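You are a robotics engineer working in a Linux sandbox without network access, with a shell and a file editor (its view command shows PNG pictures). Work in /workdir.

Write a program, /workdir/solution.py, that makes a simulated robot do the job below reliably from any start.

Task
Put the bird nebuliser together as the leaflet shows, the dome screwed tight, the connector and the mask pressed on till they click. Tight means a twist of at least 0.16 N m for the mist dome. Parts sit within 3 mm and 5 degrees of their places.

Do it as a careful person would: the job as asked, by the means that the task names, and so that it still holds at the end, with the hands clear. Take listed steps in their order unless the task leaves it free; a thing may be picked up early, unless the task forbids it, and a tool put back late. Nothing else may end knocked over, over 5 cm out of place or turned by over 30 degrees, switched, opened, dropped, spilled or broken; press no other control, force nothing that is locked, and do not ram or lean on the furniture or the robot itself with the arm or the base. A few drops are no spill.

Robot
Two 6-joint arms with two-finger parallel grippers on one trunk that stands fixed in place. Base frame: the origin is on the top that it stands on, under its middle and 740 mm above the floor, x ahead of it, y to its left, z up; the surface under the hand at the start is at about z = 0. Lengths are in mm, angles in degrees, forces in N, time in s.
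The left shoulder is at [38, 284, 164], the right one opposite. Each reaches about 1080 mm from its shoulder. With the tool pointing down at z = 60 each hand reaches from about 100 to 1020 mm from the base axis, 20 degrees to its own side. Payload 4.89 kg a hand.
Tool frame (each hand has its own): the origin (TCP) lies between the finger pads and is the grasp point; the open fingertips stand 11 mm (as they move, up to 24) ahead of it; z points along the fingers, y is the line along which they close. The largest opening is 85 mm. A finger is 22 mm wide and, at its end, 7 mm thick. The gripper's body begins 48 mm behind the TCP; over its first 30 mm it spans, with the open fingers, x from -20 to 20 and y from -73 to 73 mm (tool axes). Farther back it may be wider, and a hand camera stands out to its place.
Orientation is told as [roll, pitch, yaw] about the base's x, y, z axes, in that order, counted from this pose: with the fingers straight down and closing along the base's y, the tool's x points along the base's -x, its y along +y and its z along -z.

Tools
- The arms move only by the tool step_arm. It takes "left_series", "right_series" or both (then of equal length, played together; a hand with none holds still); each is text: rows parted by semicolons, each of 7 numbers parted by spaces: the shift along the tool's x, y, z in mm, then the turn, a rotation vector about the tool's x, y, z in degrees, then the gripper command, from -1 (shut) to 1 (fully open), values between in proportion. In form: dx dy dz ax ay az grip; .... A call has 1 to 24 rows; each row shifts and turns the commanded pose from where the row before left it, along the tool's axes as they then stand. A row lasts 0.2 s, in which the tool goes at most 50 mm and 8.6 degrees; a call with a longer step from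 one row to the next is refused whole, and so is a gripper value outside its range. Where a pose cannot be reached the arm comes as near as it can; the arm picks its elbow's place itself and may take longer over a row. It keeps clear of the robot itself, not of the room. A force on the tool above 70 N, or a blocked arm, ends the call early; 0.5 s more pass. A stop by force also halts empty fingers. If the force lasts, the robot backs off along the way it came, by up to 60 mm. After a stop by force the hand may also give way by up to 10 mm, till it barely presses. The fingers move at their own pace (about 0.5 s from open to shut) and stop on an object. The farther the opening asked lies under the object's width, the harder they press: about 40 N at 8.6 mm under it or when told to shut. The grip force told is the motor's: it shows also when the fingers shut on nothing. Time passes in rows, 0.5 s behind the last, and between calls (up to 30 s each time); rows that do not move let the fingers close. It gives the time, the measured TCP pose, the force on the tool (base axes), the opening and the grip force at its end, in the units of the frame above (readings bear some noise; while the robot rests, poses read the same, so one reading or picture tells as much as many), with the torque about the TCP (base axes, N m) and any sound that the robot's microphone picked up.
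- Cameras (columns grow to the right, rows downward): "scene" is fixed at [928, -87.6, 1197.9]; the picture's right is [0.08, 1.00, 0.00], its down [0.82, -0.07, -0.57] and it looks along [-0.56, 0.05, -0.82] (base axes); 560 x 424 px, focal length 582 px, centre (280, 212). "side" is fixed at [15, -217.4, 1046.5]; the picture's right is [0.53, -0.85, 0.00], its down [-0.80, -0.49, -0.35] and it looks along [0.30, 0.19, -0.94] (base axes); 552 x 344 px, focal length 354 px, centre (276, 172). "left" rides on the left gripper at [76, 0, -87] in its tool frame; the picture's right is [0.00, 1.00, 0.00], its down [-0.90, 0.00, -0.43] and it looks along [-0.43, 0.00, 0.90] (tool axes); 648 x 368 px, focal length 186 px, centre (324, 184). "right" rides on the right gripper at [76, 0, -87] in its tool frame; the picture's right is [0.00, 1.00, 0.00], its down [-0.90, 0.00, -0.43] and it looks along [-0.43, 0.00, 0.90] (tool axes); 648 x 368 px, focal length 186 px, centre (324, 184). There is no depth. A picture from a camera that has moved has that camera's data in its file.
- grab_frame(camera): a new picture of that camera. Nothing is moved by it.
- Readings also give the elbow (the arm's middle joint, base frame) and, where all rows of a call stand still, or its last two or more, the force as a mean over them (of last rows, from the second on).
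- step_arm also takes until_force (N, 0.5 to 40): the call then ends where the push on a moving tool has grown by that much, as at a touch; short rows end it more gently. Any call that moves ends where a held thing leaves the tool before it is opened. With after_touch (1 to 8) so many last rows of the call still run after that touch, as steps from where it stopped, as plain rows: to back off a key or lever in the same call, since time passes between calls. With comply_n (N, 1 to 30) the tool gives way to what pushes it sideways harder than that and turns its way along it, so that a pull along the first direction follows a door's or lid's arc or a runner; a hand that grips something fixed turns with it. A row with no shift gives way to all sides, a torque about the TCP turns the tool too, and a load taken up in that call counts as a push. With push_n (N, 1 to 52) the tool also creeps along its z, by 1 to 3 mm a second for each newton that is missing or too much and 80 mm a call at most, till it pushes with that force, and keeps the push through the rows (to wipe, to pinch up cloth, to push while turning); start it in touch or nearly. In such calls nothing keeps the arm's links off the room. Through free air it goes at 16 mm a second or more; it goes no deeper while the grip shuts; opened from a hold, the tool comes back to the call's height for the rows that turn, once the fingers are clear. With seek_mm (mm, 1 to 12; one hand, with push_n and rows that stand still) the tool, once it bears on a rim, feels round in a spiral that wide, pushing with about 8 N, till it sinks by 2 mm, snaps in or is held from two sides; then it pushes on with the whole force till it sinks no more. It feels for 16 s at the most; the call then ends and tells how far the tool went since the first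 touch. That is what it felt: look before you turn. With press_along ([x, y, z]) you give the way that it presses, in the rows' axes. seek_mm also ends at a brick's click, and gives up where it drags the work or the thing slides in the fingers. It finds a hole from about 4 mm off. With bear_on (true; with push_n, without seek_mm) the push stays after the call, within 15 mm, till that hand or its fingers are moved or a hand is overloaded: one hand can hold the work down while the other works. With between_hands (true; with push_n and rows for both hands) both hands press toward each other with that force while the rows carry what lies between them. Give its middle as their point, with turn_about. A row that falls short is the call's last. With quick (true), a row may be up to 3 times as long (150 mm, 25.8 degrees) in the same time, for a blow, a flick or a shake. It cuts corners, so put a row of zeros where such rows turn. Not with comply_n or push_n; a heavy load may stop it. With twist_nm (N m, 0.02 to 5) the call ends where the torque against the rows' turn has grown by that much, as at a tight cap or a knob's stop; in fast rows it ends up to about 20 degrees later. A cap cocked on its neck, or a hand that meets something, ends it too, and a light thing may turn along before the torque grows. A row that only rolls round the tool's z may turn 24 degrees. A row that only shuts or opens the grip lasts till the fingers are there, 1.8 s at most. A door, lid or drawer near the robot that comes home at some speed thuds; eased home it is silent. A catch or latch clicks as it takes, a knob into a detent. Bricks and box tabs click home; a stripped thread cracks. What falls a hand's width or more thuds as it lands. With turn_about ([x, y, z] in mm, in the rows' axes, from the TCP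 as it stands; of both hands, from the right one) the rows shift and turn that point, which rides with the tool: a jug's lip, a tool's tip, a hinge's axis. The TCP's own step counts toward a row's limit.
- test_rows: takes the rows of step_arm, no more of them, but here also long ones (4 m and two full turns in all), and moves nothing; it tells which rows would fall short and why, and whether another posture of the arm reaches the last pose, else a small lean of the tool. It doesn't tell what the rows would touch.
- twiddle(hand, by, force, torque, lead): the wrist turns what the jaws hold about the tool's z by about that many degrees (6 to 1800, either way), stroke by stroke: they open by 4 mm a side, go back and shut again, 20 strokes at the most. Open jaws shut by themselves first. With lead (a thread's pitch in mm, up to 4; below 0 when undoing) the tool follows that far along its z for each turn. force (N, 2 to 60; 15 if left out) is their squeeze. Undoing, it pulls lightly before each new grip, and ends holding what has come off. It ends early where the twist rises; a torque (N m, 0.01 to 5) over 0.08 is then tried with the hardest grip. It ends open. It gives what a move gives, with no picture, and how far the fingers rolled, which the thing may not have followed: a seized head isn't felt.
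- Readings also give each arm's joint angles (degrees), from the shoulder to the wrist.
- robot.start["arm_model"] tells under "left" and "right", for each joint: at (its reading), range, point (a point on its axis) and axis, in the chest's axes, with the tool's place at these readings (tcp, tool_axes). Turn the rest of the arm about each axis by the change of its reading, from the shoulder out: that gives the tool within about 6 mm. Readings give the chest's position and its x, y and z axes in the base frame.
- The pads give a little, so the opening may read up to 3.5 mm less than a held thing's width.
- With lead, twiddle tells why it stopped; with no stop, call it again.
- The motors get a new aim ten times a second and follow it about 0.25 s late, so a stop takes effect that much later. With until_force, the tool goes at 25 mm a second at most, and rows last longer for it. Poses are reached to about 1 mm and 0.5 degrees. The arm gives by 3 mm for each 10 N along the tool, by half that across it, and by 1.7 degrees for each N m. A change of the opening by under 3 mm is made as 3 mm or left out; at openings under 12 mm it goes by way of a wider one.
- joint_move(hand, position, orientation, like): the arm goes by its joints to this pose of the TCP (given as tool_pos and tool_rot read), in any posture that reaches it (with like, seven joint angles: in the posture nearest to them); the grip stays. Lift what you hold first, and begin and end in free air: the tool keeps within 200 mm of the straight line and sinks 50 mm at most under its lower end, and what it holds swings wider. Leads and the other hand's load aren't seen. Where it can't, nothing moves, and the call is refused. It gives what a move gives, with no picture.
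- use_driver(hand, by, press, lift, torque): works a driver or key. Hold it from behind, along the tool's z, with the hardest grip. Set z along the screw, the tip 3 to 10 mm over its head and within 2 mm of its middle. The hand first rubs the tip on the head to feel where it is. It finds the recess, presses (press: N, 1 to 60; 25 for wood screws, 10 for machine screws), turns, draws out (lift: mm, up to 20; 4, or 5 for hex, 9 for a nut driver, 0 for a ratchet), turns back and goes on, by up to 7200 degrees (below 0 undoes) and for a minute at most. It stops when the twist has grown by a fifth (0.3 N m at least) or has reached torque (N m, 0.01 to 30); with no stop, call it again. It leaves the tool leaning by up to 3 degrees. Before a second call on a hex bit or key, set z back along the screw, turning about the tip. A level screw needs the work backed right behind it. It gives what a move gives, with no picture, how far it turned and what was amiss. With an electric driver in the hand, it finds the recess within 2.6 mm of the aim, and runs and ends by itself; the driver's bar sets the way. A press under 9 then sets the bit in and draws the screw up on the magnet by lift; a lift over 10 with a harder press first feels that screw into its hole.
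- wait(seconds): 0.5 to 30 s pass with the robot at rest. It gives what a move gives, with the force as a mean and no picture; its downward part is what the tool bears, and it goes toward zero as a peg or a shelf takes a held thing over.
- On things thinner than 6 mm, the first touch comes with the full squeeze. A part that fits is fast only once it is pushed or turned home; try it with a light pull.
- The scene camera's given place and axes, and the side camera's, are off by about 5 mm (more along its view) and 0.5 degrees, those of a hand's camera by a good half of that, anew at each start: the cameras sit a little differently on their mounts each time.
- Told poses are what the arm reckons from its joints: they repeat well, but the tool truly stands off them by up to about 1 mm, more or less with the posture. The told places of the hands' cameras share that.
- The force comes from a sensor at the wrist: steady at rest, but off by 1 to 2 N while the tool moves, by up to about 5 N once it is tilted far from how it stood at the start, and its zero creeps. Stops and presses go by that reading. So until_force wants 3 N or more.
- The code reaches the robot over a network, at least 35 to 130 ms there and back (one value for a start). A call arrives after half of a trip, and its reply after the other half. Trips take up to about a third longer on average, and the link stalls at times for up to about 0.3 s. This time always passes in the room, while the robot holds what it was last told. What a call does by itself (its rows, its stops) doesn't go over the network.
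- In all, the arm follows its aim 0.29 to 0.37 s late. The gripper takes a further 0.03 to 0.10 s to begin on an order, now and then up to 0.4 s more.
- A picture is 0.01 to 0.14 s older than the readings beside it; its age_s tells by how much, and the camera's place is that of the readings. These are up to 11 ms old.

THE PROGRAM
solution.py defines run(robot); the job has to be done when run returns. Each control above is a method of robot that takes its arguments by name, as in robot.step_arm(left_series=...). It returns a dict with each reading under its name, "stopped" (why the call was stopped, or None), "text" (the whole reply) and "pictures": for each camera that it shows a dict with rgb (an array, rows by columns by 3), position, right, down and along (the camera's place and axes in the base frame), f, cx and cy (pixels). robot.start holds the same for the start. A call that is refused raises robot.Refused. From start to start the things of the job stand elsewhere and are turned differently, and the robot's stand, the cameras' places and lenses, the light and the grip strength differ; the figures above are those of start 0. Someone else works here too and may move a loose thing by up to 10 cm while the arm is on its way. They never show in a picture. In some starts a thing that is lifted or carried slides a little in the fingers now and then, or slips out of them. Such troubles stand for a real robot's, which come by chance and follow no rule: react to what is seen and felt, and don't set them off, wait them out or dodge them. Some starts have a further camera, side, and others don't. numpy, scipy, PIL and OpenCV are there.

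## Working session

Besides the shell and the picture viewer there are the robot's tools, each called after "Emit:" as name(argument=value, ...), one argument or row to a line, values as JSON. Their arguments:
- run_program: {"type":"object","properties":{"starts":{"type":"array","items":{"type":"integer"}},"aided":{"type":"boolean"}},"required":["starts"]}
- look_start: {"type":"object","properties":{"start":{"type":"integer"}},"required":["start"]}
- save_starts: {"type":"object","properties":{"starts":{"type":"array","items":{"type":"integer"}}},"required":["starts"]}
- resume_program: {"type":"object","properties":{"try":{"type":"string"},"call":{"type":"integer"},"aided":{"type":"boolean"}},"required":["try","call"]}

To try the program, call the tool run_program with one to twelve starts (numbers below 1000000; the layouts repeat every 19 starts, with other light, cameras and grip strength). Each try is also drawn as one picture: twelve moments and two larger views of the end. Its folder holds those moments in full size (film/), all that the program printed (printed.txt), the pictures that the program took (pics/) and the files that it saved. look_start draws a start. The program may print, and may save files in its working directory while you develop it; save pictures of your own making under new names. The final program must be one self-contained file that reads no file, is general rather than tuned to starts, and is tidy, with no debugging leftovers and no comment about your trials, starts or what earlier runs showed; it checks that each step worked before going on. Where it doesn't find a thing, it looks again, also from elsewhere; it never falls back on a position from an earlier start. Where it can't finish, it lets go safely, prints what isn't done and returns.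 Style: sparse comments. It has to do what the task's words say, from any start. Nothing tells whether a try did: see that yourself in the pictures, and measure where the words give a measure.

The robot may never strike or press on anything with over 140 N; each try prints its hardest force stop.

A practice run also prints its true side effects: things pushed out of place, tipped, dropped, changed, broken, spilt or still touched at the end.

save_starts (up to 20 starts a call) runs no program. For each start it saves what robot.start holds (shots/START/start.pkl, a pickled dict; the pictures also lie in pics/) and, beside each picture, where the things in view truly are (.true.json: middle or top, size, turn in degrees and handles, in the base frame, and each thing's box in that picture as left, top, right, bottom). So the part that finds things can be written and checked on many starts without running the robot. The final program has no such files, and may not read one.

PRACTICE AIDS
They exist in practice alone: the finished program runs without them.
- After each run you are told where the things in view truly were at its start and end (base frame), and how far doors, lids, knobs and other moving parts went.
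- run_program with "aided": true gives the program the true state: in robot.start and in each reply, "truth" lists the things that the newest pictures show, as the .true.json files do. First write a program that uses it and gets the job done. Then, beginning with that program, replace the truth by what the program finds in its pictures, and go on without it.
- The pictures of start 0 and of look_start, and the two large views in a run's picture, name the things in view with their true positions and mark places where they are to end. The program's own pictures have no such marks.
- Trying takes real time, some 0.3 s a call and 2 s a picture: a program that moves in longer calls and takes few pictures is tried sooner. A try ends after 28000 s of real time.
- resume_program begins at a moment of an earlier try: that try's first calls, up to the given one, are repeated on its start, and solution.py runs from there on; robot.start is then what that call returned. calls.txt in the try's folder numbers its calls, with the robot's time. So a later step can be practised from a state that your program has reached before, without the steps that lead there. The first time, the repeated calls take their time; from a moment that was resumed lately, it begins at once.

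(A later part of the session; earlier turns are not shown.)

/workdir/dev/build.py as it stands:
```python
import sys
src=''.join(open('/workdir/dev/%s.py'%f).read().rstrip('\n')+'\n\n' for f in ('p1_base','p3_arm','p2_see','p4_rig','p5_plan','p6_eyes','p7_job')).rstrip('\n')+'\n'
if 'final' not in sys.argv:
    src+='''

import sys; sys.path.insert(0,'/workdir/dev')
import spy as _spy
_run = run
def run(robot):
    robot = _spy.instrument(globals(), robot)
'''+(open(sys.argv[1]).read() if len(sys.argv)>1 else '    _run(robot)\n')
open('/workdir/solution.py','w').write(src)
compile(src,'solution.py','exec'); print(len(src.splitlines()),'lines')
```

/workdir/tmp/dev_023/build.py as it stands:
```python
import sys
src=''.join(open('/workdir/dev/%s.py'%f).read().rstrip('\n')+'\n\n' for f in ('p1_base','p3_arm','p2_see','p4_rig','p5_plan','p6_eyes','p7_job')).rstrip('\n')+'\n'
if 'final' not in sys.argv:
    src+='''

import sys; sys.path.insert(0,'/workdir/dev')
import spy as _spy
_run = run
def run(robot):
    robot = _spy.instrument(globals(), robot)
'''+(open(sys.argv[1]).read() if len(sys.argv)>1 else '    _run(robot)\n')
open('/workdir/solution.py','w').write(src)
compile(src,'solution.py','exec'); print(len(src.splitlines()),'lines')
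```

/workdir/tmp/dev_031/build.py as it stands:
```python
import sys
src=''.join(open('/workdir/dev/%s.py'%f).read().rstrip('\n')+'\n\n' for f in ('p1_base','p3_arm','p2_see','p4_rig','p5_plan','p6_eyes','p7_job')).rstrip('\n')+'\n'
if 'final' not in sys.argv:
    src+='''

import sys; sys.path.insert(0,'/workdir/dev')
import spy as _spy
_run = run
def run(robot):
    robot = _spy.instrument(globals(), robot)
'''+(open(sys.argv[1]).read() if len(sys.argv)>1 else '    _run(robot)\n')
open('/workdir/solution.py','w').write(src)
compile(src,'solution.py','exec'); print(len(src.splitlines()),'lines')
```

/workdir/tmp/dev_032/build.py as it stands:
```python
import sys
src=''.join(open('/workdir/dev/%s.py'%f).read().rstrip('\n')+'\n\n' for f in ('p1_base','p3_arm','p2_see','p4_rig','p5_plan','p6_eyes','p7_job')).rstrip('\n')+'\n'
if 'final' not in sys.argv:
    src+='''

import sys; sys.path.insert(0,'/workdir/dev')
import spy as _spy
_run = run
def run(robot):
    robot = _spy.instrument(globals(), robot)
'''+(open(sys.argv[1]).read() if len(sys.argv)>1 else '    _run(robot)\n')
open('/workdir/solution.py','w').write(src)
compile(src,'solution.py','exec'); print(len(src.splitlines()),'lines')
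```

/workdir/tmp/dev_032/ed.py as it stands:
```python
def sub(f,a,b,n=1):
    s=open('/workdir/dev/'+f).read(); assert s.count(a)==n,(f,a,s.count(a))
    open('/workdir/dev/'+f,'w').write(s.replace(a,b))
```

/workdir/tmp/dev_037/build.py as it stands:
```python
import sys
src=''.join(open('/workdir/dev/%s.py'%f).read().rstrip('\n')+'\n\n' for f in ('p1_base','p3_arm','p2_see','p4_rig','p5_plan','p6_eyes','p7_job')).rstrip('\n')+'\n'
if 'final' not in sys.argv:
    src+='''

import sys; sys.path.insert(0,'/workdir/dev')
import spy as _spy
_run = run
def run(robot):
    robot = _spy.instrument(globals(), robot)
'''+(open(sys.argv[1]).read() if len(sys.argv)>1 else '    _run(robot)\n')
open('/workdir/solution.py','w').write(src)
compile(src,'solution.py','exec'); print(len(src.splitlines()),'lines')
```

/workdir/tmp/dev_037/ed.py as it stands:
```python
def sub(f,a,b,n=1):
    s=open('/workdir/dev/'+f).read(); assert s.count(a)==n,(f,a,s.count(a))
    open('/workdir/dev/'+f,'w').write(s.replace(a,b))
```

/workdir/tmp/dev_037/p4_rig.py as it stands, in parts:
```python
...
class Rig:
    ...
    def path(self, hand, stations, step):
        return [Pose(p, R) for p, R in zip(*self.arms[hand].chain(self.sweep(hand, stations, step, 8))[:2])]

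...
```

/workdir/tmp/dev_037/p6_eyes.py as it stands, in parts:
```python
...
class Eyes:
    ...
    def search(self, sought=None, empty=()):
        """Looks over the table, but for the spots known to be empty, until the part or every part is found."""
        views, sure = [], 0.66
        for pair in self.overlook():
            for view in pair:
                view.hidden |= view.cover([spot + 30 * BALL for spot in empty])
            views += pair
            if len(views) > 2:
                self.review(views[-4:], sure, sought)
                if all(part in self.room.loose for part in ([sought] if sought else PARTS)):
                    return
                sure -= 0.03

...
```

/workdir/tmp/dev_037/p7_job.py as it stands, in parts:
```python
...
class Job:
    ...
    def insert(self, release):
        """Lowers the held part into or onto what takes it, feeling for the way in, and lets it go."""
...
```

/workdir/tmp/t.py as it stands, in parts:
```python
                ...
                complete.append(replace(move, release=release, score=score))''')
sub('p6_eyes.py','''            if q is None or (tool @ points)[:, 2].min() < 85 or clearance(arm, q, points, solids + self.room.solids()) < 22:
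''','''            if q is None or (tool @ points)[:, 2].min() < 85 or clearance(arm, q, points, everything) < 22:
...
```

View /workdir/runs/038_start102/film.png

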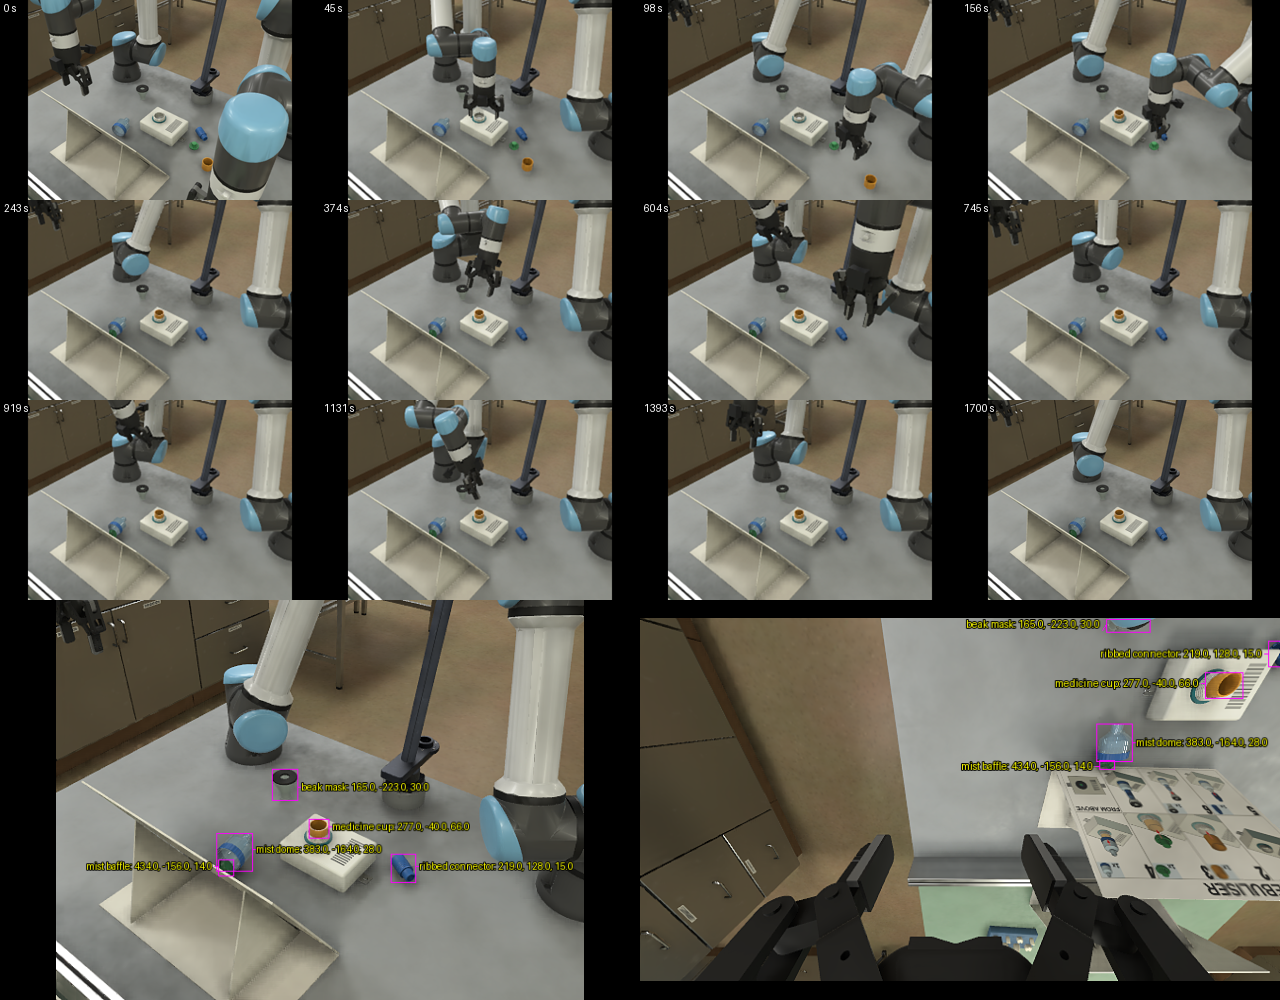

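```bash
cd /workdir && grep -n "!!!\|>>>" runs/038_start107/log.txt | head -8; n=$(grep -n "!!! wedge" runs/038_start107/log.txt | head -1 | cut -d: -f1); sed -n "$((n-12)),$((n+25))p" runs/038_start107/log.txt | cut -c1-200; cat dev/spy.py | head -80
```

```text
79:>>> The medicine cup is in place. [91s]
101:>>> Trying again: stopped in row 24 (right hand): the held thing left the tool. [116s]
194:>>> The mist baffle is in place. [214s]
234:!!! wedge mist dome [236.82 128.9   80.  ]
237:>>> Trying again: dropped on purpose. [265s]
389:>>> Trying again: the mist dome is not to be seen. [459s]
542:>>> Trying again: the mist dome is not to be seen. [648s]
693:>>> Trying again: the mist dome is not to be seen. [837s]
#284 t356 step l  [199.7, -40.6, 86.8] [-0.1, 0.0, -60.2] F [-0.3, 0.6, 1.0] w 73.2 0.0  
    reach_for left seats True w 57 score 20.8 grasp [199.75 -40.68  31.71] [ 0.  0. -1.] release [328.22 109.57  85.67] [ 0.  0. -1.] (2.6s)
#287 pic v055 left
    follow t dome 0.93 shift [ 0.24 -0.07  0.  ] [199.99 -40.75  36.8 ] lean 0.0 dir 0 TRUE [200.0, -41.0, 37.0] tilt 0 yaw 121.0 z [0.0, 74.0]
#288 t358 step l  [200.2, -40.6, 76.6] [-0.1, 0.0, -60.0] F [-0.3, 1.1, 0.9] w 73.2 0.1  
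#289 t360 step l {'until_force': 6} [200.0, -40.9, 31.9] [-0.1, 0.1, -60.0] F [-0.9, 0.8, 0.9] w 73.2 0.1  
#291 pic v056 left
    follow t dome 0.76 shift [ 0.05 -0.02  0.  ] [200.04 -40.77  36.8 ] lean 0.0 dir 0 TRUE [200.0, -41.0, 37.0] tilt 0 yaw 121.0 z [0.0, 74.0]
#292 t364 step l  [200.0, -40.8, 32.1] [-0.1, 0.0, -60.0] F [-0.7, 0.88, 1.05] w 56.8 40.8  
#293 t365 step l {'until_force': 20} [200.0, -40.8, 44.5] [-0.1, 0.0, -60.0] F [-0.5, 0.7, -0.1] w 56.8 40.7  
#294 t366 step l  [200.1, -41.3, 87.0] [-0.1, 0.1, -60.0] F [-0.4, 0.7, -0.4] w 56.8 39.1  
#296 t371 step l  [237.3, 133.4, 78.0] [69.4, 7.7, -2.9] F [-0.8, 2.3, -0.3] w 56.5 38.2  
!!! wedge mist dome [236.82 128.9   80.  ]
#297 t372 step l  [237.3, 133.4, 77.8] [69.4, 7.7, -2.9] F [-0.6, 2.66, 0.02] w 73.2 0.7  
#298 t374 step l  [236.8, 80.7, 97.7] [69.4, 7.7, -2.9] F [-0.7, 3.3, 0.2] w 73.2 0.0  
>>> Trying again: dropped on purpose. [265s]
#300 t377 step l  [379.3, 200.2, 380.7] [0.1, -15.0, 0.0] F [-0.2, 0.9, 0.7] w 73.2 0.0  
#302 pic v057 left
#304 t380 step r  [380.7, -200.3, 379.6] [-0.3, -14.8, -0.2] F [-0.5, -1.2, 1.1] w 85.2 0.1  {'heard': 'thud'}
#306 pic v058 right
#308 t383 step l  [289.0, 200.0, 400.1] [0.1, 9.6, 0.1] F [-0.1, 0.1, 0.3] w 73.2 0.0  
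#310 pic v059 left
#312 t386 step r  [290.4, -200.0, 400.7] [0.1, 9.8, -0.1] F [0.6, 0.1, -0.3] w 85.2 0.0  
#314 pic v060 right
    identify t dome 0.53 [183.46 345.9   -9.33] lean 138.7 dir -66 TRUE [-841.0, -615.0, -711.0] tilt 90 yaw -157.0 z [-743.0, -680.0] (1.6s)
#316 t391 step l  [399.4, 470.4, 379.4] [-0.2, -0.1, -0.1] F [0.0, 0.1, 0.7] w 73.2 0.1  
#318 pic v061 left
#320 t395 step r  [399.6, -470.6, 379.5] [0.4, 0.3, -0.3] F [0.3, 0.0, 0.3] w 85.2 0.1  
#322 pic v062 right
    identify t dome 0.51 [173.76 380.48  12.75] lean 73.4 dir 99 TRUE [-841.0, -615.0, -711.0] tilt 90 yaw -157.0 z [-743.0, -680.0] (2.2s)
#324 t401 step l  [519.9, 300.7, 420.3] [-0.2, -4.9, 0.1] F [-0.3, 0.4, 0.8] w 73.2 0.1  
#326 pic v063 left
#328 t404 step r  [520.4, -299.9, 419.1] [-0.2, -4.7, -0.3] F [-0.5, -0.7, 0.4] w 85.2 0.1  
#330 pic v064 right
    identify t dome 0.52 [181.86 388.58  29.4 ] lean 90.0 dir 94 TRUE [-841.0, -615.0, -711.0] tilt 90 yaw -157.0 z [-743.0, -680.0] (0.4s)
#332 t408 step r  [229.6, -170.6, 329.3] [-0.2, 24.9, -0.1] F [0.1, 0.0, -0.3] w 85.2 0.0  
#334 pic v065 right
#336 t413 step l  [229.3, 169.5, 329.2] [0.1, 25.1, 0.0] F [0.0, 0.2, 0.3] w 73.2 0.1  
"""Development harness: logs calls, saves pictures with state and truth, logs fits."""
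import pickle,time,builtins,math,numpy as np
np.set_printoptions(precision=2,suppress=True,linewidth=250)
F=None; T0=time.time()
def log(*a):
    global F
    if F is None: F=open('log.txt','a')
    builtins.print(*a,file=F,flush=True)
def short(t):
    if not t: return ''
    return 'UF' if 'changed by as much as was asked' in t else t[:200]
class Spy:
    def __init__(s,robot,G):
        s.r=robot; s.start=robot.start; s.Refused=robot.Refused; s.n=0; s.pic=0; s.state=robot.start; s.G=G; s.job=None; s.truth={}; s.lastpic=None; s.drops=0
    def inject(s,f,k):
        j=s.job; h=j and j.hold
        if not h or len(k)>1 or h.hand+'_series' not in k or j.rig.asked[h.hand]>0 or h.part.name[-4:] not in s.which: return f(**k)
        rows=k[h.hand+'_series'].split(';'); u=s.rng.uniform()
        near=np.linalg.norm((j.rig.pose(h.hand).p-j.room.unit.p)[:2])<40
        if u>(s.pstack if near else s.prate*min(len(rows),12)/12) or np.linalg.norm([float(a) for a in rows[0].split()[:6]])<1: return f(**k)
        n=s.rng.integers(0,len(rows))+1; s.drops-=1; key=h.hand+'_series'
        if near: rows=['%.1f %.1f 0 0 %.1f 0 -1'%tuple(s.rng.normal(0,1,3)*[3,3,3])]; n=1
        f(**{key:';'.join(rows[:n])}); f(**{key:'0 0 0 0 0 0 %.2f'%min(1,(h.width+14)/42.5-1)}); r=dict(f(**{key:'0 0 0 0 0 0 -1'}))
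        log('!!! dropped',h.part.name,'at',r[h.hand+'_tool_pos'],r[h.hand+'_tool_rot'],r[h.hand+'_grip_width']); r['stopped']='the held thing left the tool'; return r
    def __getattr__(s,name):
        f=getattr(s.r,name)
        def call(**k):
            s.n+=1
            try: r=s.inject(f,k) if name=='step_arm' and s.drops else f(**k)
            except s.Refused as e: log('#%d REFUSED'%s.n,name,e); raise
            if name=='grab_frame':
                cam=k['camera']; d=dict(r['pictures'][cam]); d['state']={a:b for a,b in s.state.items() if a not in('pictures','text')}; d['truth']=r.get('truth'); d['hand']=cam
                j=s.job; P=lambda p:None if p is None else (p.p,p.R)
                if j: d['job']=dict(unit=P(j.room.unit),leaflet=P(j.room.leaflet),loose={a.name:P(b) for a,b in j.room.loose.items()},fitted={a.name:P(b) for a,b in j.room.fitted.items()},mount={h:P(m) for h,m in j.eyes.mount.items()},lens={h:P(m) for h,m in j.eyes.lens.items()},grey=dict(j.eyes.grey),neck=dict(j.neck),hold=j.hold and (j.hold.part.name,P(j.hold.pose),j.hold.width))
                s.pic+=1; pickle.dump(d,open('v%03d.pkl'%s.pic,'wb')); s.truth={t['name']:t for t in r.get('truth') or []}
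                log('#%d pic v%03d %s'%(s.n,s.pic,cam))
            elif name=='test_rows':
                if 'every row is in reach' not in r['text']: log('#%d test_rows'%s.n,r['text'][:260].replace('\n',' '))
            else:
                s.state=r
                extra={a:r[a] for a in r if not a.startswith(('left_','right_','chest','stopped')) and 'joints allow' not in a and a not in('time','text','pictures','truth')}
                if name!='wait' or extra or r.get('stopped'):
                    h=k.get('hand') or ('left' if 'left_series' in k else 'right')
                    o={a:b for a,b in k.items() if not a.endswith('series') and a not in('hand','press_along')}
                    log('#%d t%.0f'%(s.n,r['time']),name[:4],h[0],o or '',r[h+'_tool_pos'],r[h+'_tool_rot'],'F',r.get(h+'_mean force',r[h+'_ft_force']),'w',r[h+'_grip_width'],r[h+'_gripper_force'],short(r['stopped']),extra or '')
            return r
        return call
def instrument(G,robot):
    if 'arm_model' not in robot.start: robot.start['arm_model']=pickle.load(open('/workdir/shots/0/start.pkl','rb'))['arm_model']
    spy=Spy(robot,G); angle=G['angle']; Z=G['Z']
    def P(part,p): return 'None' if p is None else '%s lean %.1f dir %.0f'%(part.middle(p),angle(p.axis,Z),math.degrees(math.atan2(p.axis[1],p.axis[0])))
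    def tr(part):
        t=spy.truth.get(part.name); return ' TRUE %s tilt %s yaw %s z %s'%(t['centre'],t['tilt'],t['yaw'],t['foot_top_z']) if t else ''
    def wrap(owner,name,after):
        f=owner[name] if isinstance(owner,dict) else getattr(owner,name)
        def g(*a,**k):
            t=time.time(); r=f(*a,**k); m=after(r,*a,**k)
            if m: log('   ',name,m,'(%.1fs)'%(time.time()-t))
            return r
        owner.__setitem__(name,g) if isinstance(owner,dict) else setattr(owner,name,g)
    J=G['Job']; R=G['Rotation']
    wrap(J,'__init__',lambda r,j,rb:setattr(spy,'job',j))
    wrap(G,'identify',lambda r,part,*a,**k:'%s %.2f %s%s'%(part.name[-6:],r[0],P(part,r[1]),tr(part)) if r[1] is not None or part.name in spy.truth else '')
    wrap(G,'calibrate',lambda r,*a:'mount %s %s unit %s yaw %.2f share %.2f'%(r[0].p,R.from_matrix(r[0].R).as_rotvec(degrees=True),r[1].p,math.degrees(math.atan2(r[1].R[1,0],r[1].R[0,0])),r[2]))
    wrap(G,'best_place',lambda r,*a:'%s yaw %.1f score %.2f'%(r[0].p,math.degrees(math.atan2(r[0].R[1,0],r[0].R[0,0])),r[1]))
    wrap(G,'in_hand',lambda r,part,held,view,*a:'%s moved %s turn %.1f share %.2f -> %s%s'%(part.name[-6:],r[0].p-held.p,R.from_matrix(r[0].R@held.R.T).as_rotvec(degrees=True)[1],r[1],P(part,view.tool@r[0]),tr(part)))
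    rf=G['refine']; last={}
    def refine(*a,**k): last['r']=rf(*a,**k); last.setdefault('first',last['r']); return last['r']
    G['refine']=refine
    fo=J.follow
    def follow(j,part,*a):
        b=j.room.loose[part]; last.pop('first',None)
        try: return fo(j,part,*a)
        finally: r=last['first']; log('    follow %s %.2f shift %s %s%s'%(part.name[-6:],r[1],part.middle(r[0])-part.middle(b),P(part,r[0]),tr(part)))
    J.follow=follow
    wrap(J,'sits',lambda r,j,hand,part,*a,**k:'%s %s off %s lean %.1f share %.2f%s'%(part.name[-6:],r,last['r'][0].p-j.neck[hand]-part.seat*Z,angle(last['r'][0].axis,Z),last['r'][1],tr(part)))
    wrap(J,'reach_for',lambda m,*a,**k:'%s seats %s w %s score %.1f grasp %s %s release %s %s'%(m.hand,m.seats,m.width,m.score,m.grasp.p,m.grasp.axis,m.release.p,m.release.axis) if m else 'NONE')
    wrap(J,'level',lambda r,*a:'%.1f'%r if last.get('l')!=round(r,1) and not last.__setitem__('l',round(r,1)) else '')
    wrap(G['Rig'],'travel',lambda r,rig,h,g:'' if r else 'NO WAY %s %s %s'%(h,g.p,g.axis))
    def pr(*a): builtins.print(*a); log('>>>',*a,'[%.0fs]'%(time.time()-T0))
```

View /workdir/runs/038_start107/film.png

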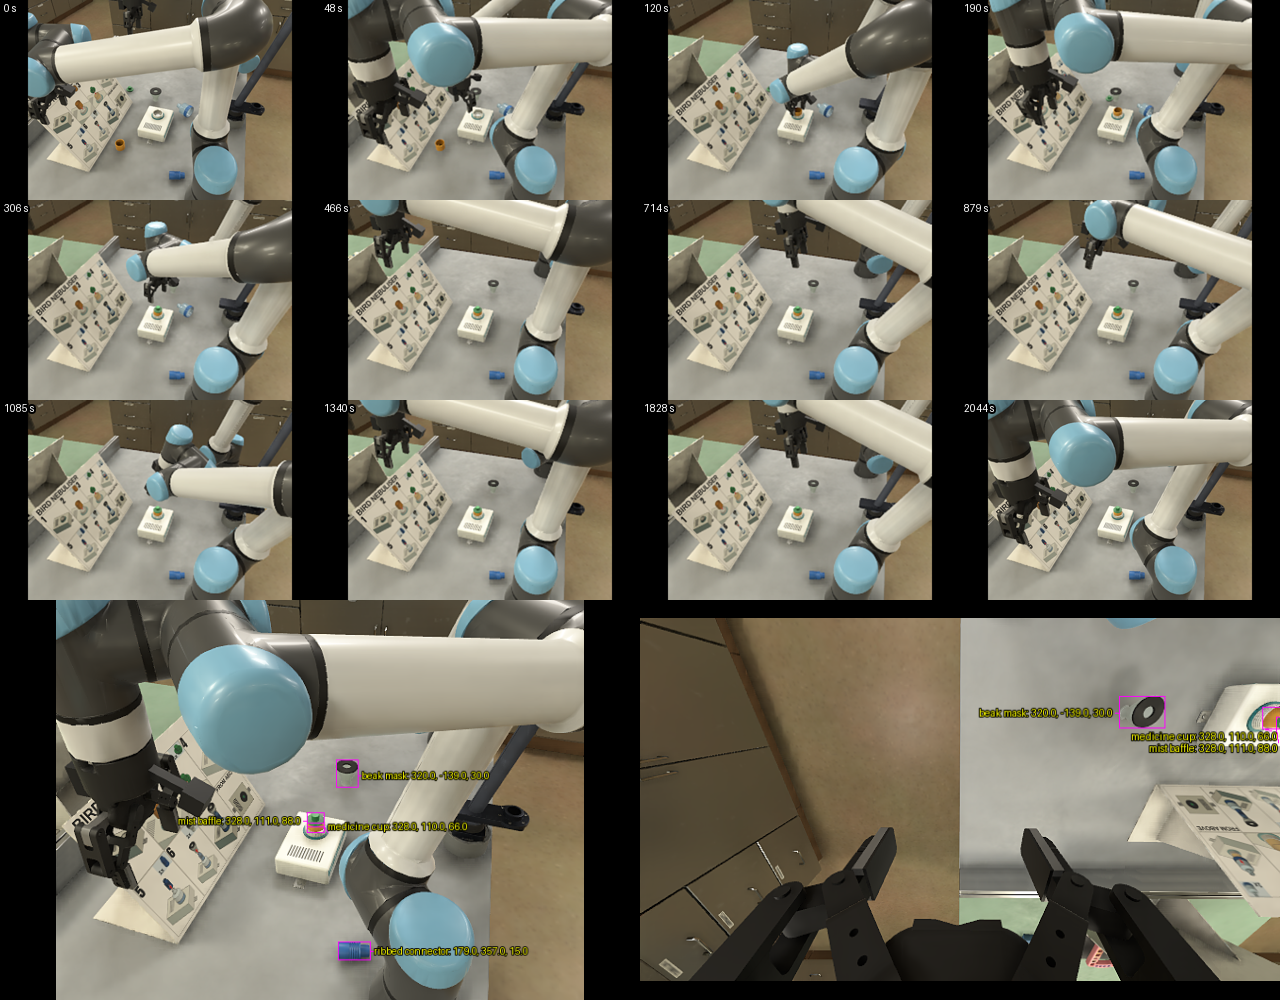

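```bash
cd /workdir && cat tmp/resume.py; sed -n 140,146p runs/038_start102/calls.txt | cut -c1-150; grep -n "" runs/038_start102/calls.txt | head -3 | cut -c1-150; python3 - <<'E'
import sys; sys.path.insert(0,'dev')
from ed import sub
sub('p6_eyes.py','''        views, sure = [], 0.66
''','''        # A faint lead is worth a close look once the better ones have come to nothing.
        views, sure = [], 0.66 - 0.05 * len(empty)
''')
E
```

```text
    robot.start['pictures']={h:robot.r.grab_frame(camera=h)['pictures'][h] for h in HANDS}
    robot.start.setdefault('chest position',[-0.1,0,164.])
    _run(robot)
140 165.2 s test_rows
141 169.2 s step_arm
142 170.3 s step_arm
143 172.1 s step_arm
144 172.2 s test_rows
145 176.1 s step_arm
146 177.2 s wait
1:1 1.3 s step_arm
2:2 2.7 s step_arm
3:3 2.8 s test_rows
```

```bash
cd /workdir && python3 dev/build.py tmp/resume.py
```

```text
1758 lines
```

Emit:
resume_program(
  try="038_start102",
  call=145,
  aided=true,
)

```text
start 102: the program ran to its end; ended at 921 s after 558 calls; force stops 0; side effects: none; picture: runs/039_start102/film.png
truly, at the start (base frame, mm): medicine cup middle [340.0, 220.0, 16.0], turned 156.0 degrees; mist baffle middle [286.0, 133.0, 13.0], turned -69.0 degrees; mist dome middle [380.0, -147.0, 29.0], turned -167.0 degrees; ribbed connector middle [219.0, 128.0, 15.0], turned 58.0 degrees; beak mask middle [165.0, -223.0, 30.0], turned 66.0 degrees; leaflet middle [545.0, -73.0, 133.0], turned -91.0 degrees
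truly, at the end (base frame, mm): medicine cup middle [277.0, -40.0, 66.0], turned 115.0 degrees; mist baffle middle [278.0, -40.0, 88.0], turned -118.0 degrees; mist dome middle [278.0, -40.0, 91.0], turned 37.0 degrees; ribbed connector middle [278.0, -40.0, 140.0], turned 125.0 degrees; beak mask middle [278.0, -40.0, 181.0], turned 155.0 degrees
The medicine cup is in place.
The mist baffle is in place.
The mist dome is in place.
The ribbed connector is in place.
The beak mask is in place.
```

```bash
cd /workdir && grep -n "identify\|reach_for\|>>>\|follow\|NO WAY" runs/039_start102/log.txt | head -60 | cut -c1-200
```

```text
42:    identify ne cup 0.93 [279.26 -40.09  66.  ] lean 0.0 dir 0 TRUE [277.0, -40.0, 66.0] tilt 0 yaw 115.0 z [50.0, 82.0] (0.7s)
43:    identify baffle 0.00 None TRUE [434.0, -156.0, 14.0] tilt 127 yaw 115.0 z [-11.0, 39.0] (0.1s)
44:    identify t dome 0.90 [ 384.87 -163.37   29.4 ] lean 90.0 dir -169 TRUE [383.0, -164.0, 28.0] tilt 90 yaw -80.0 z [-12.0, 68.0] (1.3s)
45:    identify nector 0.95 [219.61 127.73  14.9 ] lean 90.0 dir 59 TRUE [219.0, 128.0, 15.0] tilt 90 yaw 58.0 z [0.0, 30.0] (0.1s)
46:    identify k mask 0.96 [ 167.38 -222.03   29.5 ] lean 0.0 dir 0 TRUE [165.0, -223.0, 30.0] tilt 0 yaw 66.0 z [0.0, 59.0] (0.9s)
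51:    identify baffle 0.00 None TRUE [434.0, -156.0, 14.0] tilt 127 yaw 115.0 z [-11.0, 39.0] (0.1s)
56:    identify baffle 0.51 [ 437.97 -156.15   14.46] lean 126.0 dir -41 TRUE [434.0, -156.0, 14.0] tilt 127 yaw 115.0 z [-11.0, 39.0] (0.4s)
57:    identify k mask 0.42 [689.23 131.66  22.34] lean 74.5 dir 2 TRUE [165.0, -223.0, 30.0] tilt 0 yaw 66.0 z [0.0, 59.0] (1.1s)
62:    identify baffle 0.51 [ 437.06 -155.68   14.46] lean 126.0 dir -38 TRUE [434.0, -156.0, 14.0] tilt 127 yaw 115.0 z [-11.0, 39.0] (0.4s)
68:    identify ne cup 0.96 [276.68 -40.    66.  ] lean 0.0 dir 0 TRUE [277.0, -40.0, 66.0] tilt 0 yaw 115.0 z [50.0, 82.0] (0.3s)
69:    identify baffle 0.00 None TRUE [434.0, -156.0, 14.0] tilt 127 yaw 115.0 z [-11.0, 39.0] (0.0s)
73:>>> The medicine cup is in place. [191s]
82:    identify baffle 0.00 None TRUE [434.0, -156.0, 14.0] tilt 127 yaw 115.0 z [-11.0, 39.0] (0.1s)
87:    identify baffle 0.00 None TRUE [434.0, -156.0, 14.0] tilt 127 yaw 115.0 z [-11.0, 39.0] (0.1s)
92:    identify baffle 0.52 [ 437.13 -155.85   14.46] lean 126.0 dir -44 TRUE [434.0, -156.0, 14.0] tilt 127 yaw 115.0 z [-11.0, 39.0] (1.2s)
93:    identify k mask 0.48 [ 186.67 -175.56   22.34] lean 74.5 dir -136 TRUE [165.0, -223.0, 30.0] tilt 0 yaw 66.0 z [0.0, 59.0] (1.0s)
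98:    identify baffle 0.49 [ 436.5  -155.26   14.46] lean 126.0 dir -48 TRUE [434.0, -156.0, 14.0] tilt 127 yaw 115.0 z [-11.0, 39.0] (1.1s)
104:    identify baffle 0.00 None TRUE [434.0, -156.0, 14.0] tilt 127 yaw 115.0 z [-11.0, 39.0] (0.1s)
113:    identify baffle 0.00 None TRUE [434.0, -156.0, 14.0] tilt 127 yaw 115.0 z [-11.0, 39.0] (0.1s)
118:    identify baffle 0.00 None TRUE [434.0, -156.0, 14.0] tilt 127 yaw 115.0 z [-11.0, 39.0] (0.1s)
123:    identify baffle 0.51 [ 437.14 -155.76   14.46] lean 126.0 dir -46 TRUE [434.0, -156.0, 14.0] tilt 127 yaw 115.0 z [-11.0, 39.0] (1.1s)
124:    identify k mask 0.46 [ 188.33 -176.35   22.34] lean 74.5 dir -139 TRUE [165.0, -223.0, 30.0] tilt 0 yaw 66.0 z [0.0, 59.0] (1.1s)
129:    identify baffle 0.49 [ 436.48 -155.6    14.46] lean 126.0 dir -45 TRUE [434.0, -156.0, 14.0] tilt 127 yaw 115.0 z [-11.0, 39.0] (1.0s)
135:    identify baffle 0.00 None TRUE [434.0, -156.0, 14.0] tilt 127 yaw 115.0 z [-11.0, 39.0] (0.1s)
144:    identify baffle 0.00 None TRUE [434.0, -156.0, 14.0] tilt 127 yaw 115.0 z [-11.0, 39.0] (0.2s)
149:    identify baffle 0.00 None TRUE [434.0, -156.0, 14.0] tilt 127 yaw 115.0 z [-11.0, 39.0] (0.2s)
154:    identify baffle 0.51 [ 437.29 -156.32   14.46] lean 126.0 dir -43 TRUE [434.0, -156.0, 14.0] tilt 127 yaw 115.0 z [-11.0, 39.0] (1.2s)
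155:    identify k mask 0.37 [ 193.19 -178.25   22.34] lean 74.5 dir -148 TRUE [165.0, -223.0, 30.0] tilt 0 yaw 66.0 z [0.0, 59.0] (0.9s)
160:    identify baffle 0.50 [ 436.62 -155.95   14.46] lean 126.0 dir -43 TRUE [434.0, -156.0, 14.0] tilt 127 yaw 115.0 z [-11.0, 39.0] (1.1s)
166:    identify baffle 0.00 None TRUE [434.0, -156.0, 14.0] tilt 127 yaw 115.0 z [-11.0, 39.0] (0.1s)
175:    identify baffle 0.00 None TRUE [434.0, -156.0, 14.0] tilt 127 yaw 115.0 z [-11.0, 39.0] (0.2s)
180:    identify baffle 0.00 None TRUE [434.0, -156.0, 14.0] tilt 127 yaw 115.0 z [-11.0, 39.0] (0.2s)
185:    identify baffle 0.51 [ 437.14 -156.14   14.46] lean 126.0 dir -44 TRUE [434.0, -156.0, 14.0] tilt 127 yaw 115.0 z [-11.0, 39.0] (1.2s)
186:    identify k mask 0.41 [ 204.16 -201.68   22.34] lean 74.5 dir -170 TRUE [165.0, -223.0, 30.0] tilt 0 yaw 66.0 z [0.0, 59.0] (1.1s)
193:    identify baffle 0.83 [ 434.54 -155.79   14.46] lean 126.0 dir -46 TRUE [434.0, -156.0, 14.0] tilt 127 yaw 115.0 z [-11.0, 39.0] (0.3s)
194:    identify nector 0.50 [208.6  159.09  14.9 ] lean 90.0 dir -34 TRUE [219.0, 128.0, 15.0] tilt 90 yaw 58.0 z [0.0, 30.0] (0.1s)
195:    reach_for NONE (0.2s)
200:    identify baffle 0.44 [ 434.07 -156.68   14.46] lean 126.0 dir -49 TRUE [434.0, -156.0, 14.0] tilt 127 yaw 115.0 z [-11.0, 39.0] (0.2s)
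201:    identify t dome 0.86 [ 382.97 -163.6    26.64] lean 90.6 dir -170 TRUE [383.0, -164.0, 28.0] tilt 90 yaw -80.0 z [-12.0, 68.0] (2.0s)
202:    identify nector 0.00 None TRUE [219.0, 128.0, 15.0] tilt 90 yaw 58.0 z [0.0, 30.0] (0.2s)
204:    reach_for right seats False w 57 score 7.0 grasp [ 388.   -162.69   34.62] [ 0.42  0.08 -0.91] release [ 324.36 -232.46   37.57] [-0.41 -0.71 -0.57] (5.1s)
206:    follow t dome 0.87 shift [-0.07 -0.52  0.  ] [ 382.9  -164.13   26.64] lean 90.6 dir -169 TRUE [383.0, -164.0, 28.0] tilt 90 yaw -80.0 z [-12.0, 68.0]
210:    follow t dome 0.89 shift [-0.17  0.06  0.  ] [ 382.73 -164.06   26.64] lean 90.6 dir -170 TRUE [383.0, -164.0, 28.0] tilt 90 yaw -80.0 z [-12.0, 68.0]
223:    identify baffle 0.95 [ 420.23 -152.6    14.46] lean 126.0 dir -10 TRUE [420.0, -153.0, 14.0] tilt 127 yaw 110.0 z [-15.0, 43.0] (0.3s)
224:    identify nector 0.37 [ 335.77 -205.61   14.9 ] lean 90.0 dir 178 TRUE [219.0, 128.0, 15.0] tilt 90 yaw 58.0 z [0.0, 30.0] (0.1s)
225:    identify k mask 0.54 [ 504.14 -505.94   29.5 ] lean 0.0 dir 0 TRUE [165.0, -223.0, 30.0] tilt 0 yaw 66.0 z [0.0, 59.0] (0.5s)
228:    reach_for right seats False w 38 score -18.2 grasp [ 409.58 -150.64   31.47] [ 0.25 -0.05 -0.97] release [ 405.41 -409.38   31.47] [-0.13  0.22 -0.97] (7.2s)
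230:    follow baffle 0.89 shift [ 0.62 -0.44  0.  ] [ 420.84 -153.04   14.46] lean 126.0 dir -10 TRUE [420.0, -153.0, 14.0] tilt 127 yaw 110.0 z [-15.0, 43.0]
234:    follow baffle 0.70 shift [ 0.32 -0.36  0.  ] [ 421.16 -153.4    14.46] lean 126.0 dir -11 TRUE [420.0, -153.0, 14.0] tilt 127 yaw 110.0 z [-15.0, 43.0]
248:    identify baffle 0.91 [ 399.7  -400.53   14.46] lean 126.0 dir 118 TRUE [400.0, -401.0, 14.0] tilt 127 yaw -121.0 z [-15.0, 43.0] (0.3s)
249:    identify nector 0.00 None TRUE [219.0, 128.0, 15.0] tilt 90 yaw 58.0 z [0.0, 30.0] (0.0s)
251:    reach_for right seats False w 38 score -9.6 grasp [ 396.39 -394.23   27.37] [ 0.33 -0.63 -0.71] release [ 407.02 -412.15   38.49] [-0.41  0.72 -0.56] (5.1s)
253:    follow baffle 0.99 shift [ 0.29 -0.61  0.  ] [ 399.99 -401.14   14.46] lean 126.0 dir 118 TRUE [400.0, -401.0, 14.0] tilt 127 yaw -121.0 z [-15.0, 43.0]
257:    follow baffle 0.65 shift [ 0.57 -0.69  0.  ] [ 400.56 -401.83   14.46] lean 126.0 dir 119 TRUE [400.0, -401.0, 14.0] tilt 127 yaw -121.0 z [-15.0, 43.0]
270:    identify baffle 1.00 [ 413.26 -421.93   12.15] lean 0.0 dir 0 TRUE [413.0, -422.0, 13.0] tilt 0 yaw 165.0 z [0.0, 25.0] (0.3s)
271:    identify nector 0.00 None TRUE [219.0, 128.0, 15.0] tilt 90 yaw 58.0 z [0.0, 30.0] (0.0s)
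273:    reach_for right seats True w 17.5 score 18.3 grasp [ 413.26 -421.93   36.72] [ 0.  0. -1.] release [277.84 -40.23 110.85] [ 0.  0. -1.] (2.3s)
275:    follow baffle 1.00 shift [-0.46  0.07  0.  ] [ 412.8  -421.86   12.15] lean 0.0 dir 0 TRUE [413.0, -422.0, 13.0] tilt 0 yaw 165.0 z [0.0, 25.0]
279:    follow baffle 1.00 shift [-0.89  0.19  0.  ] [ 411.91 -421.67   12.15] lean 0.0 dir 0 TRUE [413.0, -422.0, 13.0] tilt 0 yaw 165.0 z [0.0, 25.0]
297:>>> The mist baffle is in place. [485s]
```

View /workdir/runs/039_start102/film.png

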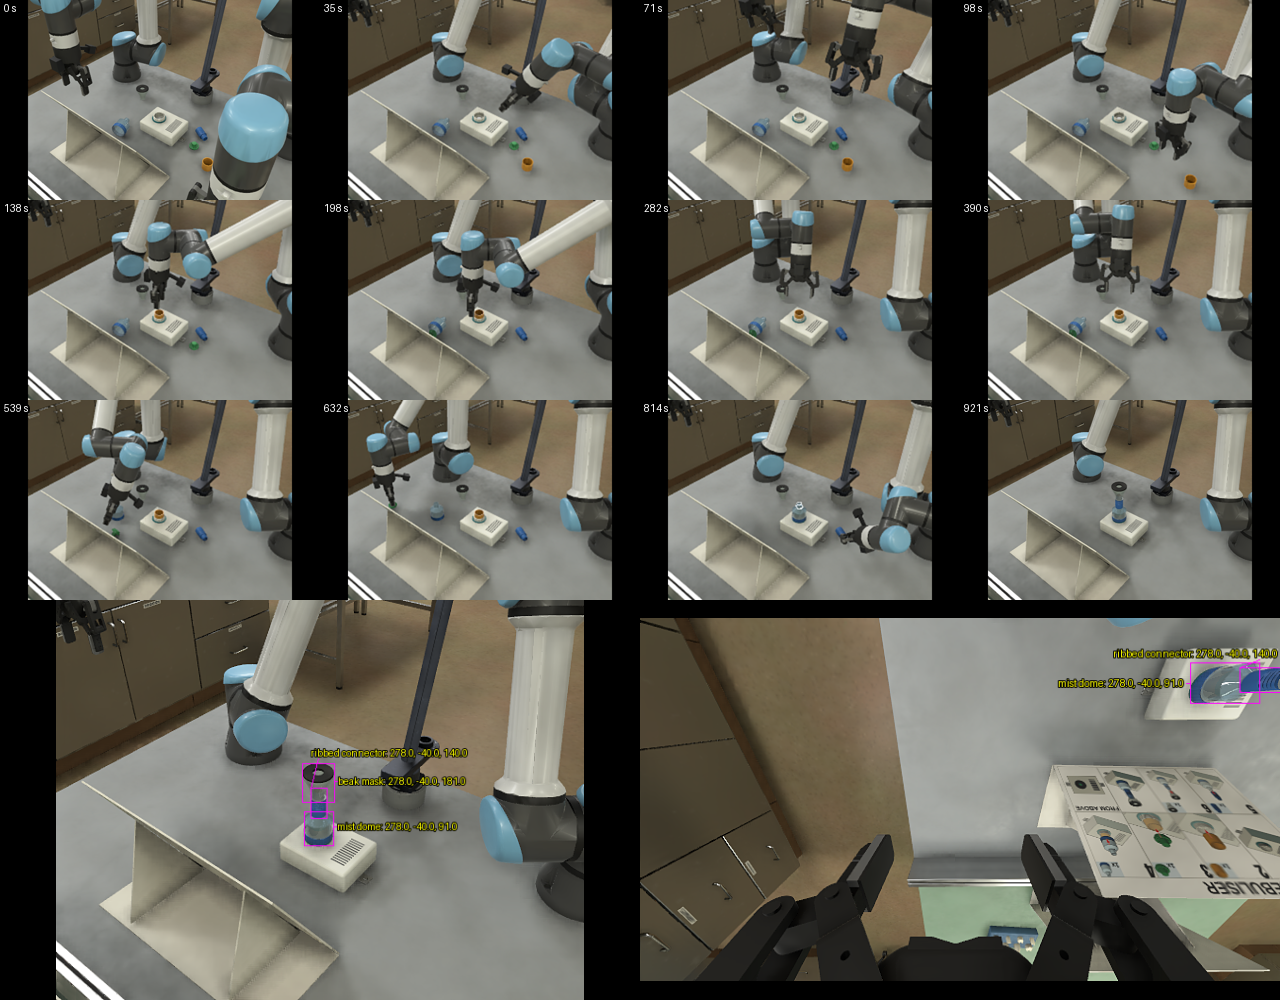

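```bash
cd /workdir && python3 - <<'E'
import sys; sys.path.insert(0,'dev')
from ed import sub
sub('p6_eyes.py','0.66 - 0.05 * len(empty)','0.66 - 0.07 * len(empty)')
E
python3 dev/build.py final && cp solution.py tmp/final_040.py && cp -r dev tmp/dev_040 && awk 'length>120' solution.py | wc -l; grep -n -i "spy\|truth\|open(\|pickle\|/workdir\|trial\|debug" solution.py; python3 -m pyflakes solution.py 2>&1 | head; grep -n "#" solution.py | cut -c1-150; tail -12 solution.py
```

```text
1748 lines
0
python3.13: No module named pyflakes
96:# ---------------------------------------------------------------- the kit, in mm
104:    bands: tuple    # convex stretches from the bottom up, each as (radius, height) circles
105:    tint: str       # the colour that it is found by
106:    tones: tuple    # how strongly each band shows that colour
107:    grips: tuple    # width, lowest and highest level of stretches for the pads; the first one seats it
108:    seat: float     # level of its bottom when assembled,
109:    start: float    # when it is set in but not yet fastened,
110:    mouth: float    # and where it first meets what takes it
111:    veil: float     # level below which its outline is lost among the others' there
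112:    rests: tuple    # leans of its axis in which it can lie still
113:    window: tuple = None    # an opening in one end: its radius, outer and inner level, and tone
178:# ---------------------------------------------------------------- arms and clearance
313:SHYNESS = (30, 24, 28, 0, 0)    # how far the robot keeps from its own first links
348:# ---------------------------------------------------------------- seeing
609:        # The last unknown is how much the blur eats into the outline.
615:        # Neighbouring points err alike, so a picture counts as some twenty measurements.
793:    # A squat part's outline tells little about its lean.
799:# ---------------------------------------------------------------- moving
868:            # The arm follows its aim in steps of a millimetre, so the aim is reckoned, not read.
922:        # Clear legs branch out from both ends, up into the open, until two branches can be joined.
969:# ---------------------------------------------------------------- choosing grips
1012:SLACK = 16      # how much wider than a part the fingers open
1013:BITE = 11       # how far the fingertips reach past its axis
1036:    # The hand's camera should see the part from the side, to tell how it sits in the fingers.
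1221:# ---------------------------------------------------------------- looking
1328:        # A faint lead is worth a close look once the better ones have come to nothing.
1366:# ---------------------------------------------------------------- the job
1372:    pose: Pose      # of the part, in the tool's frame
1384:        self.fastenings = 0     # tries at fastening the part since it was set in
1471:        # The pads centre the part between them and square it up.
1683:        # A setback may have knocked what lies loose in the neck.
            with contextlib.suppress(Trouble):
                self.rig.park(hand)


def run(robot):
    job = Job(robot)
    try:
        job.assemble()
    except Trouble as trouble:
        print(f"Stopped: {trouble}.")
        print("Not fitted:", ", ".join(part.name for part in PARTS if part not in job.room.fitted))
    job.withdraw()
```

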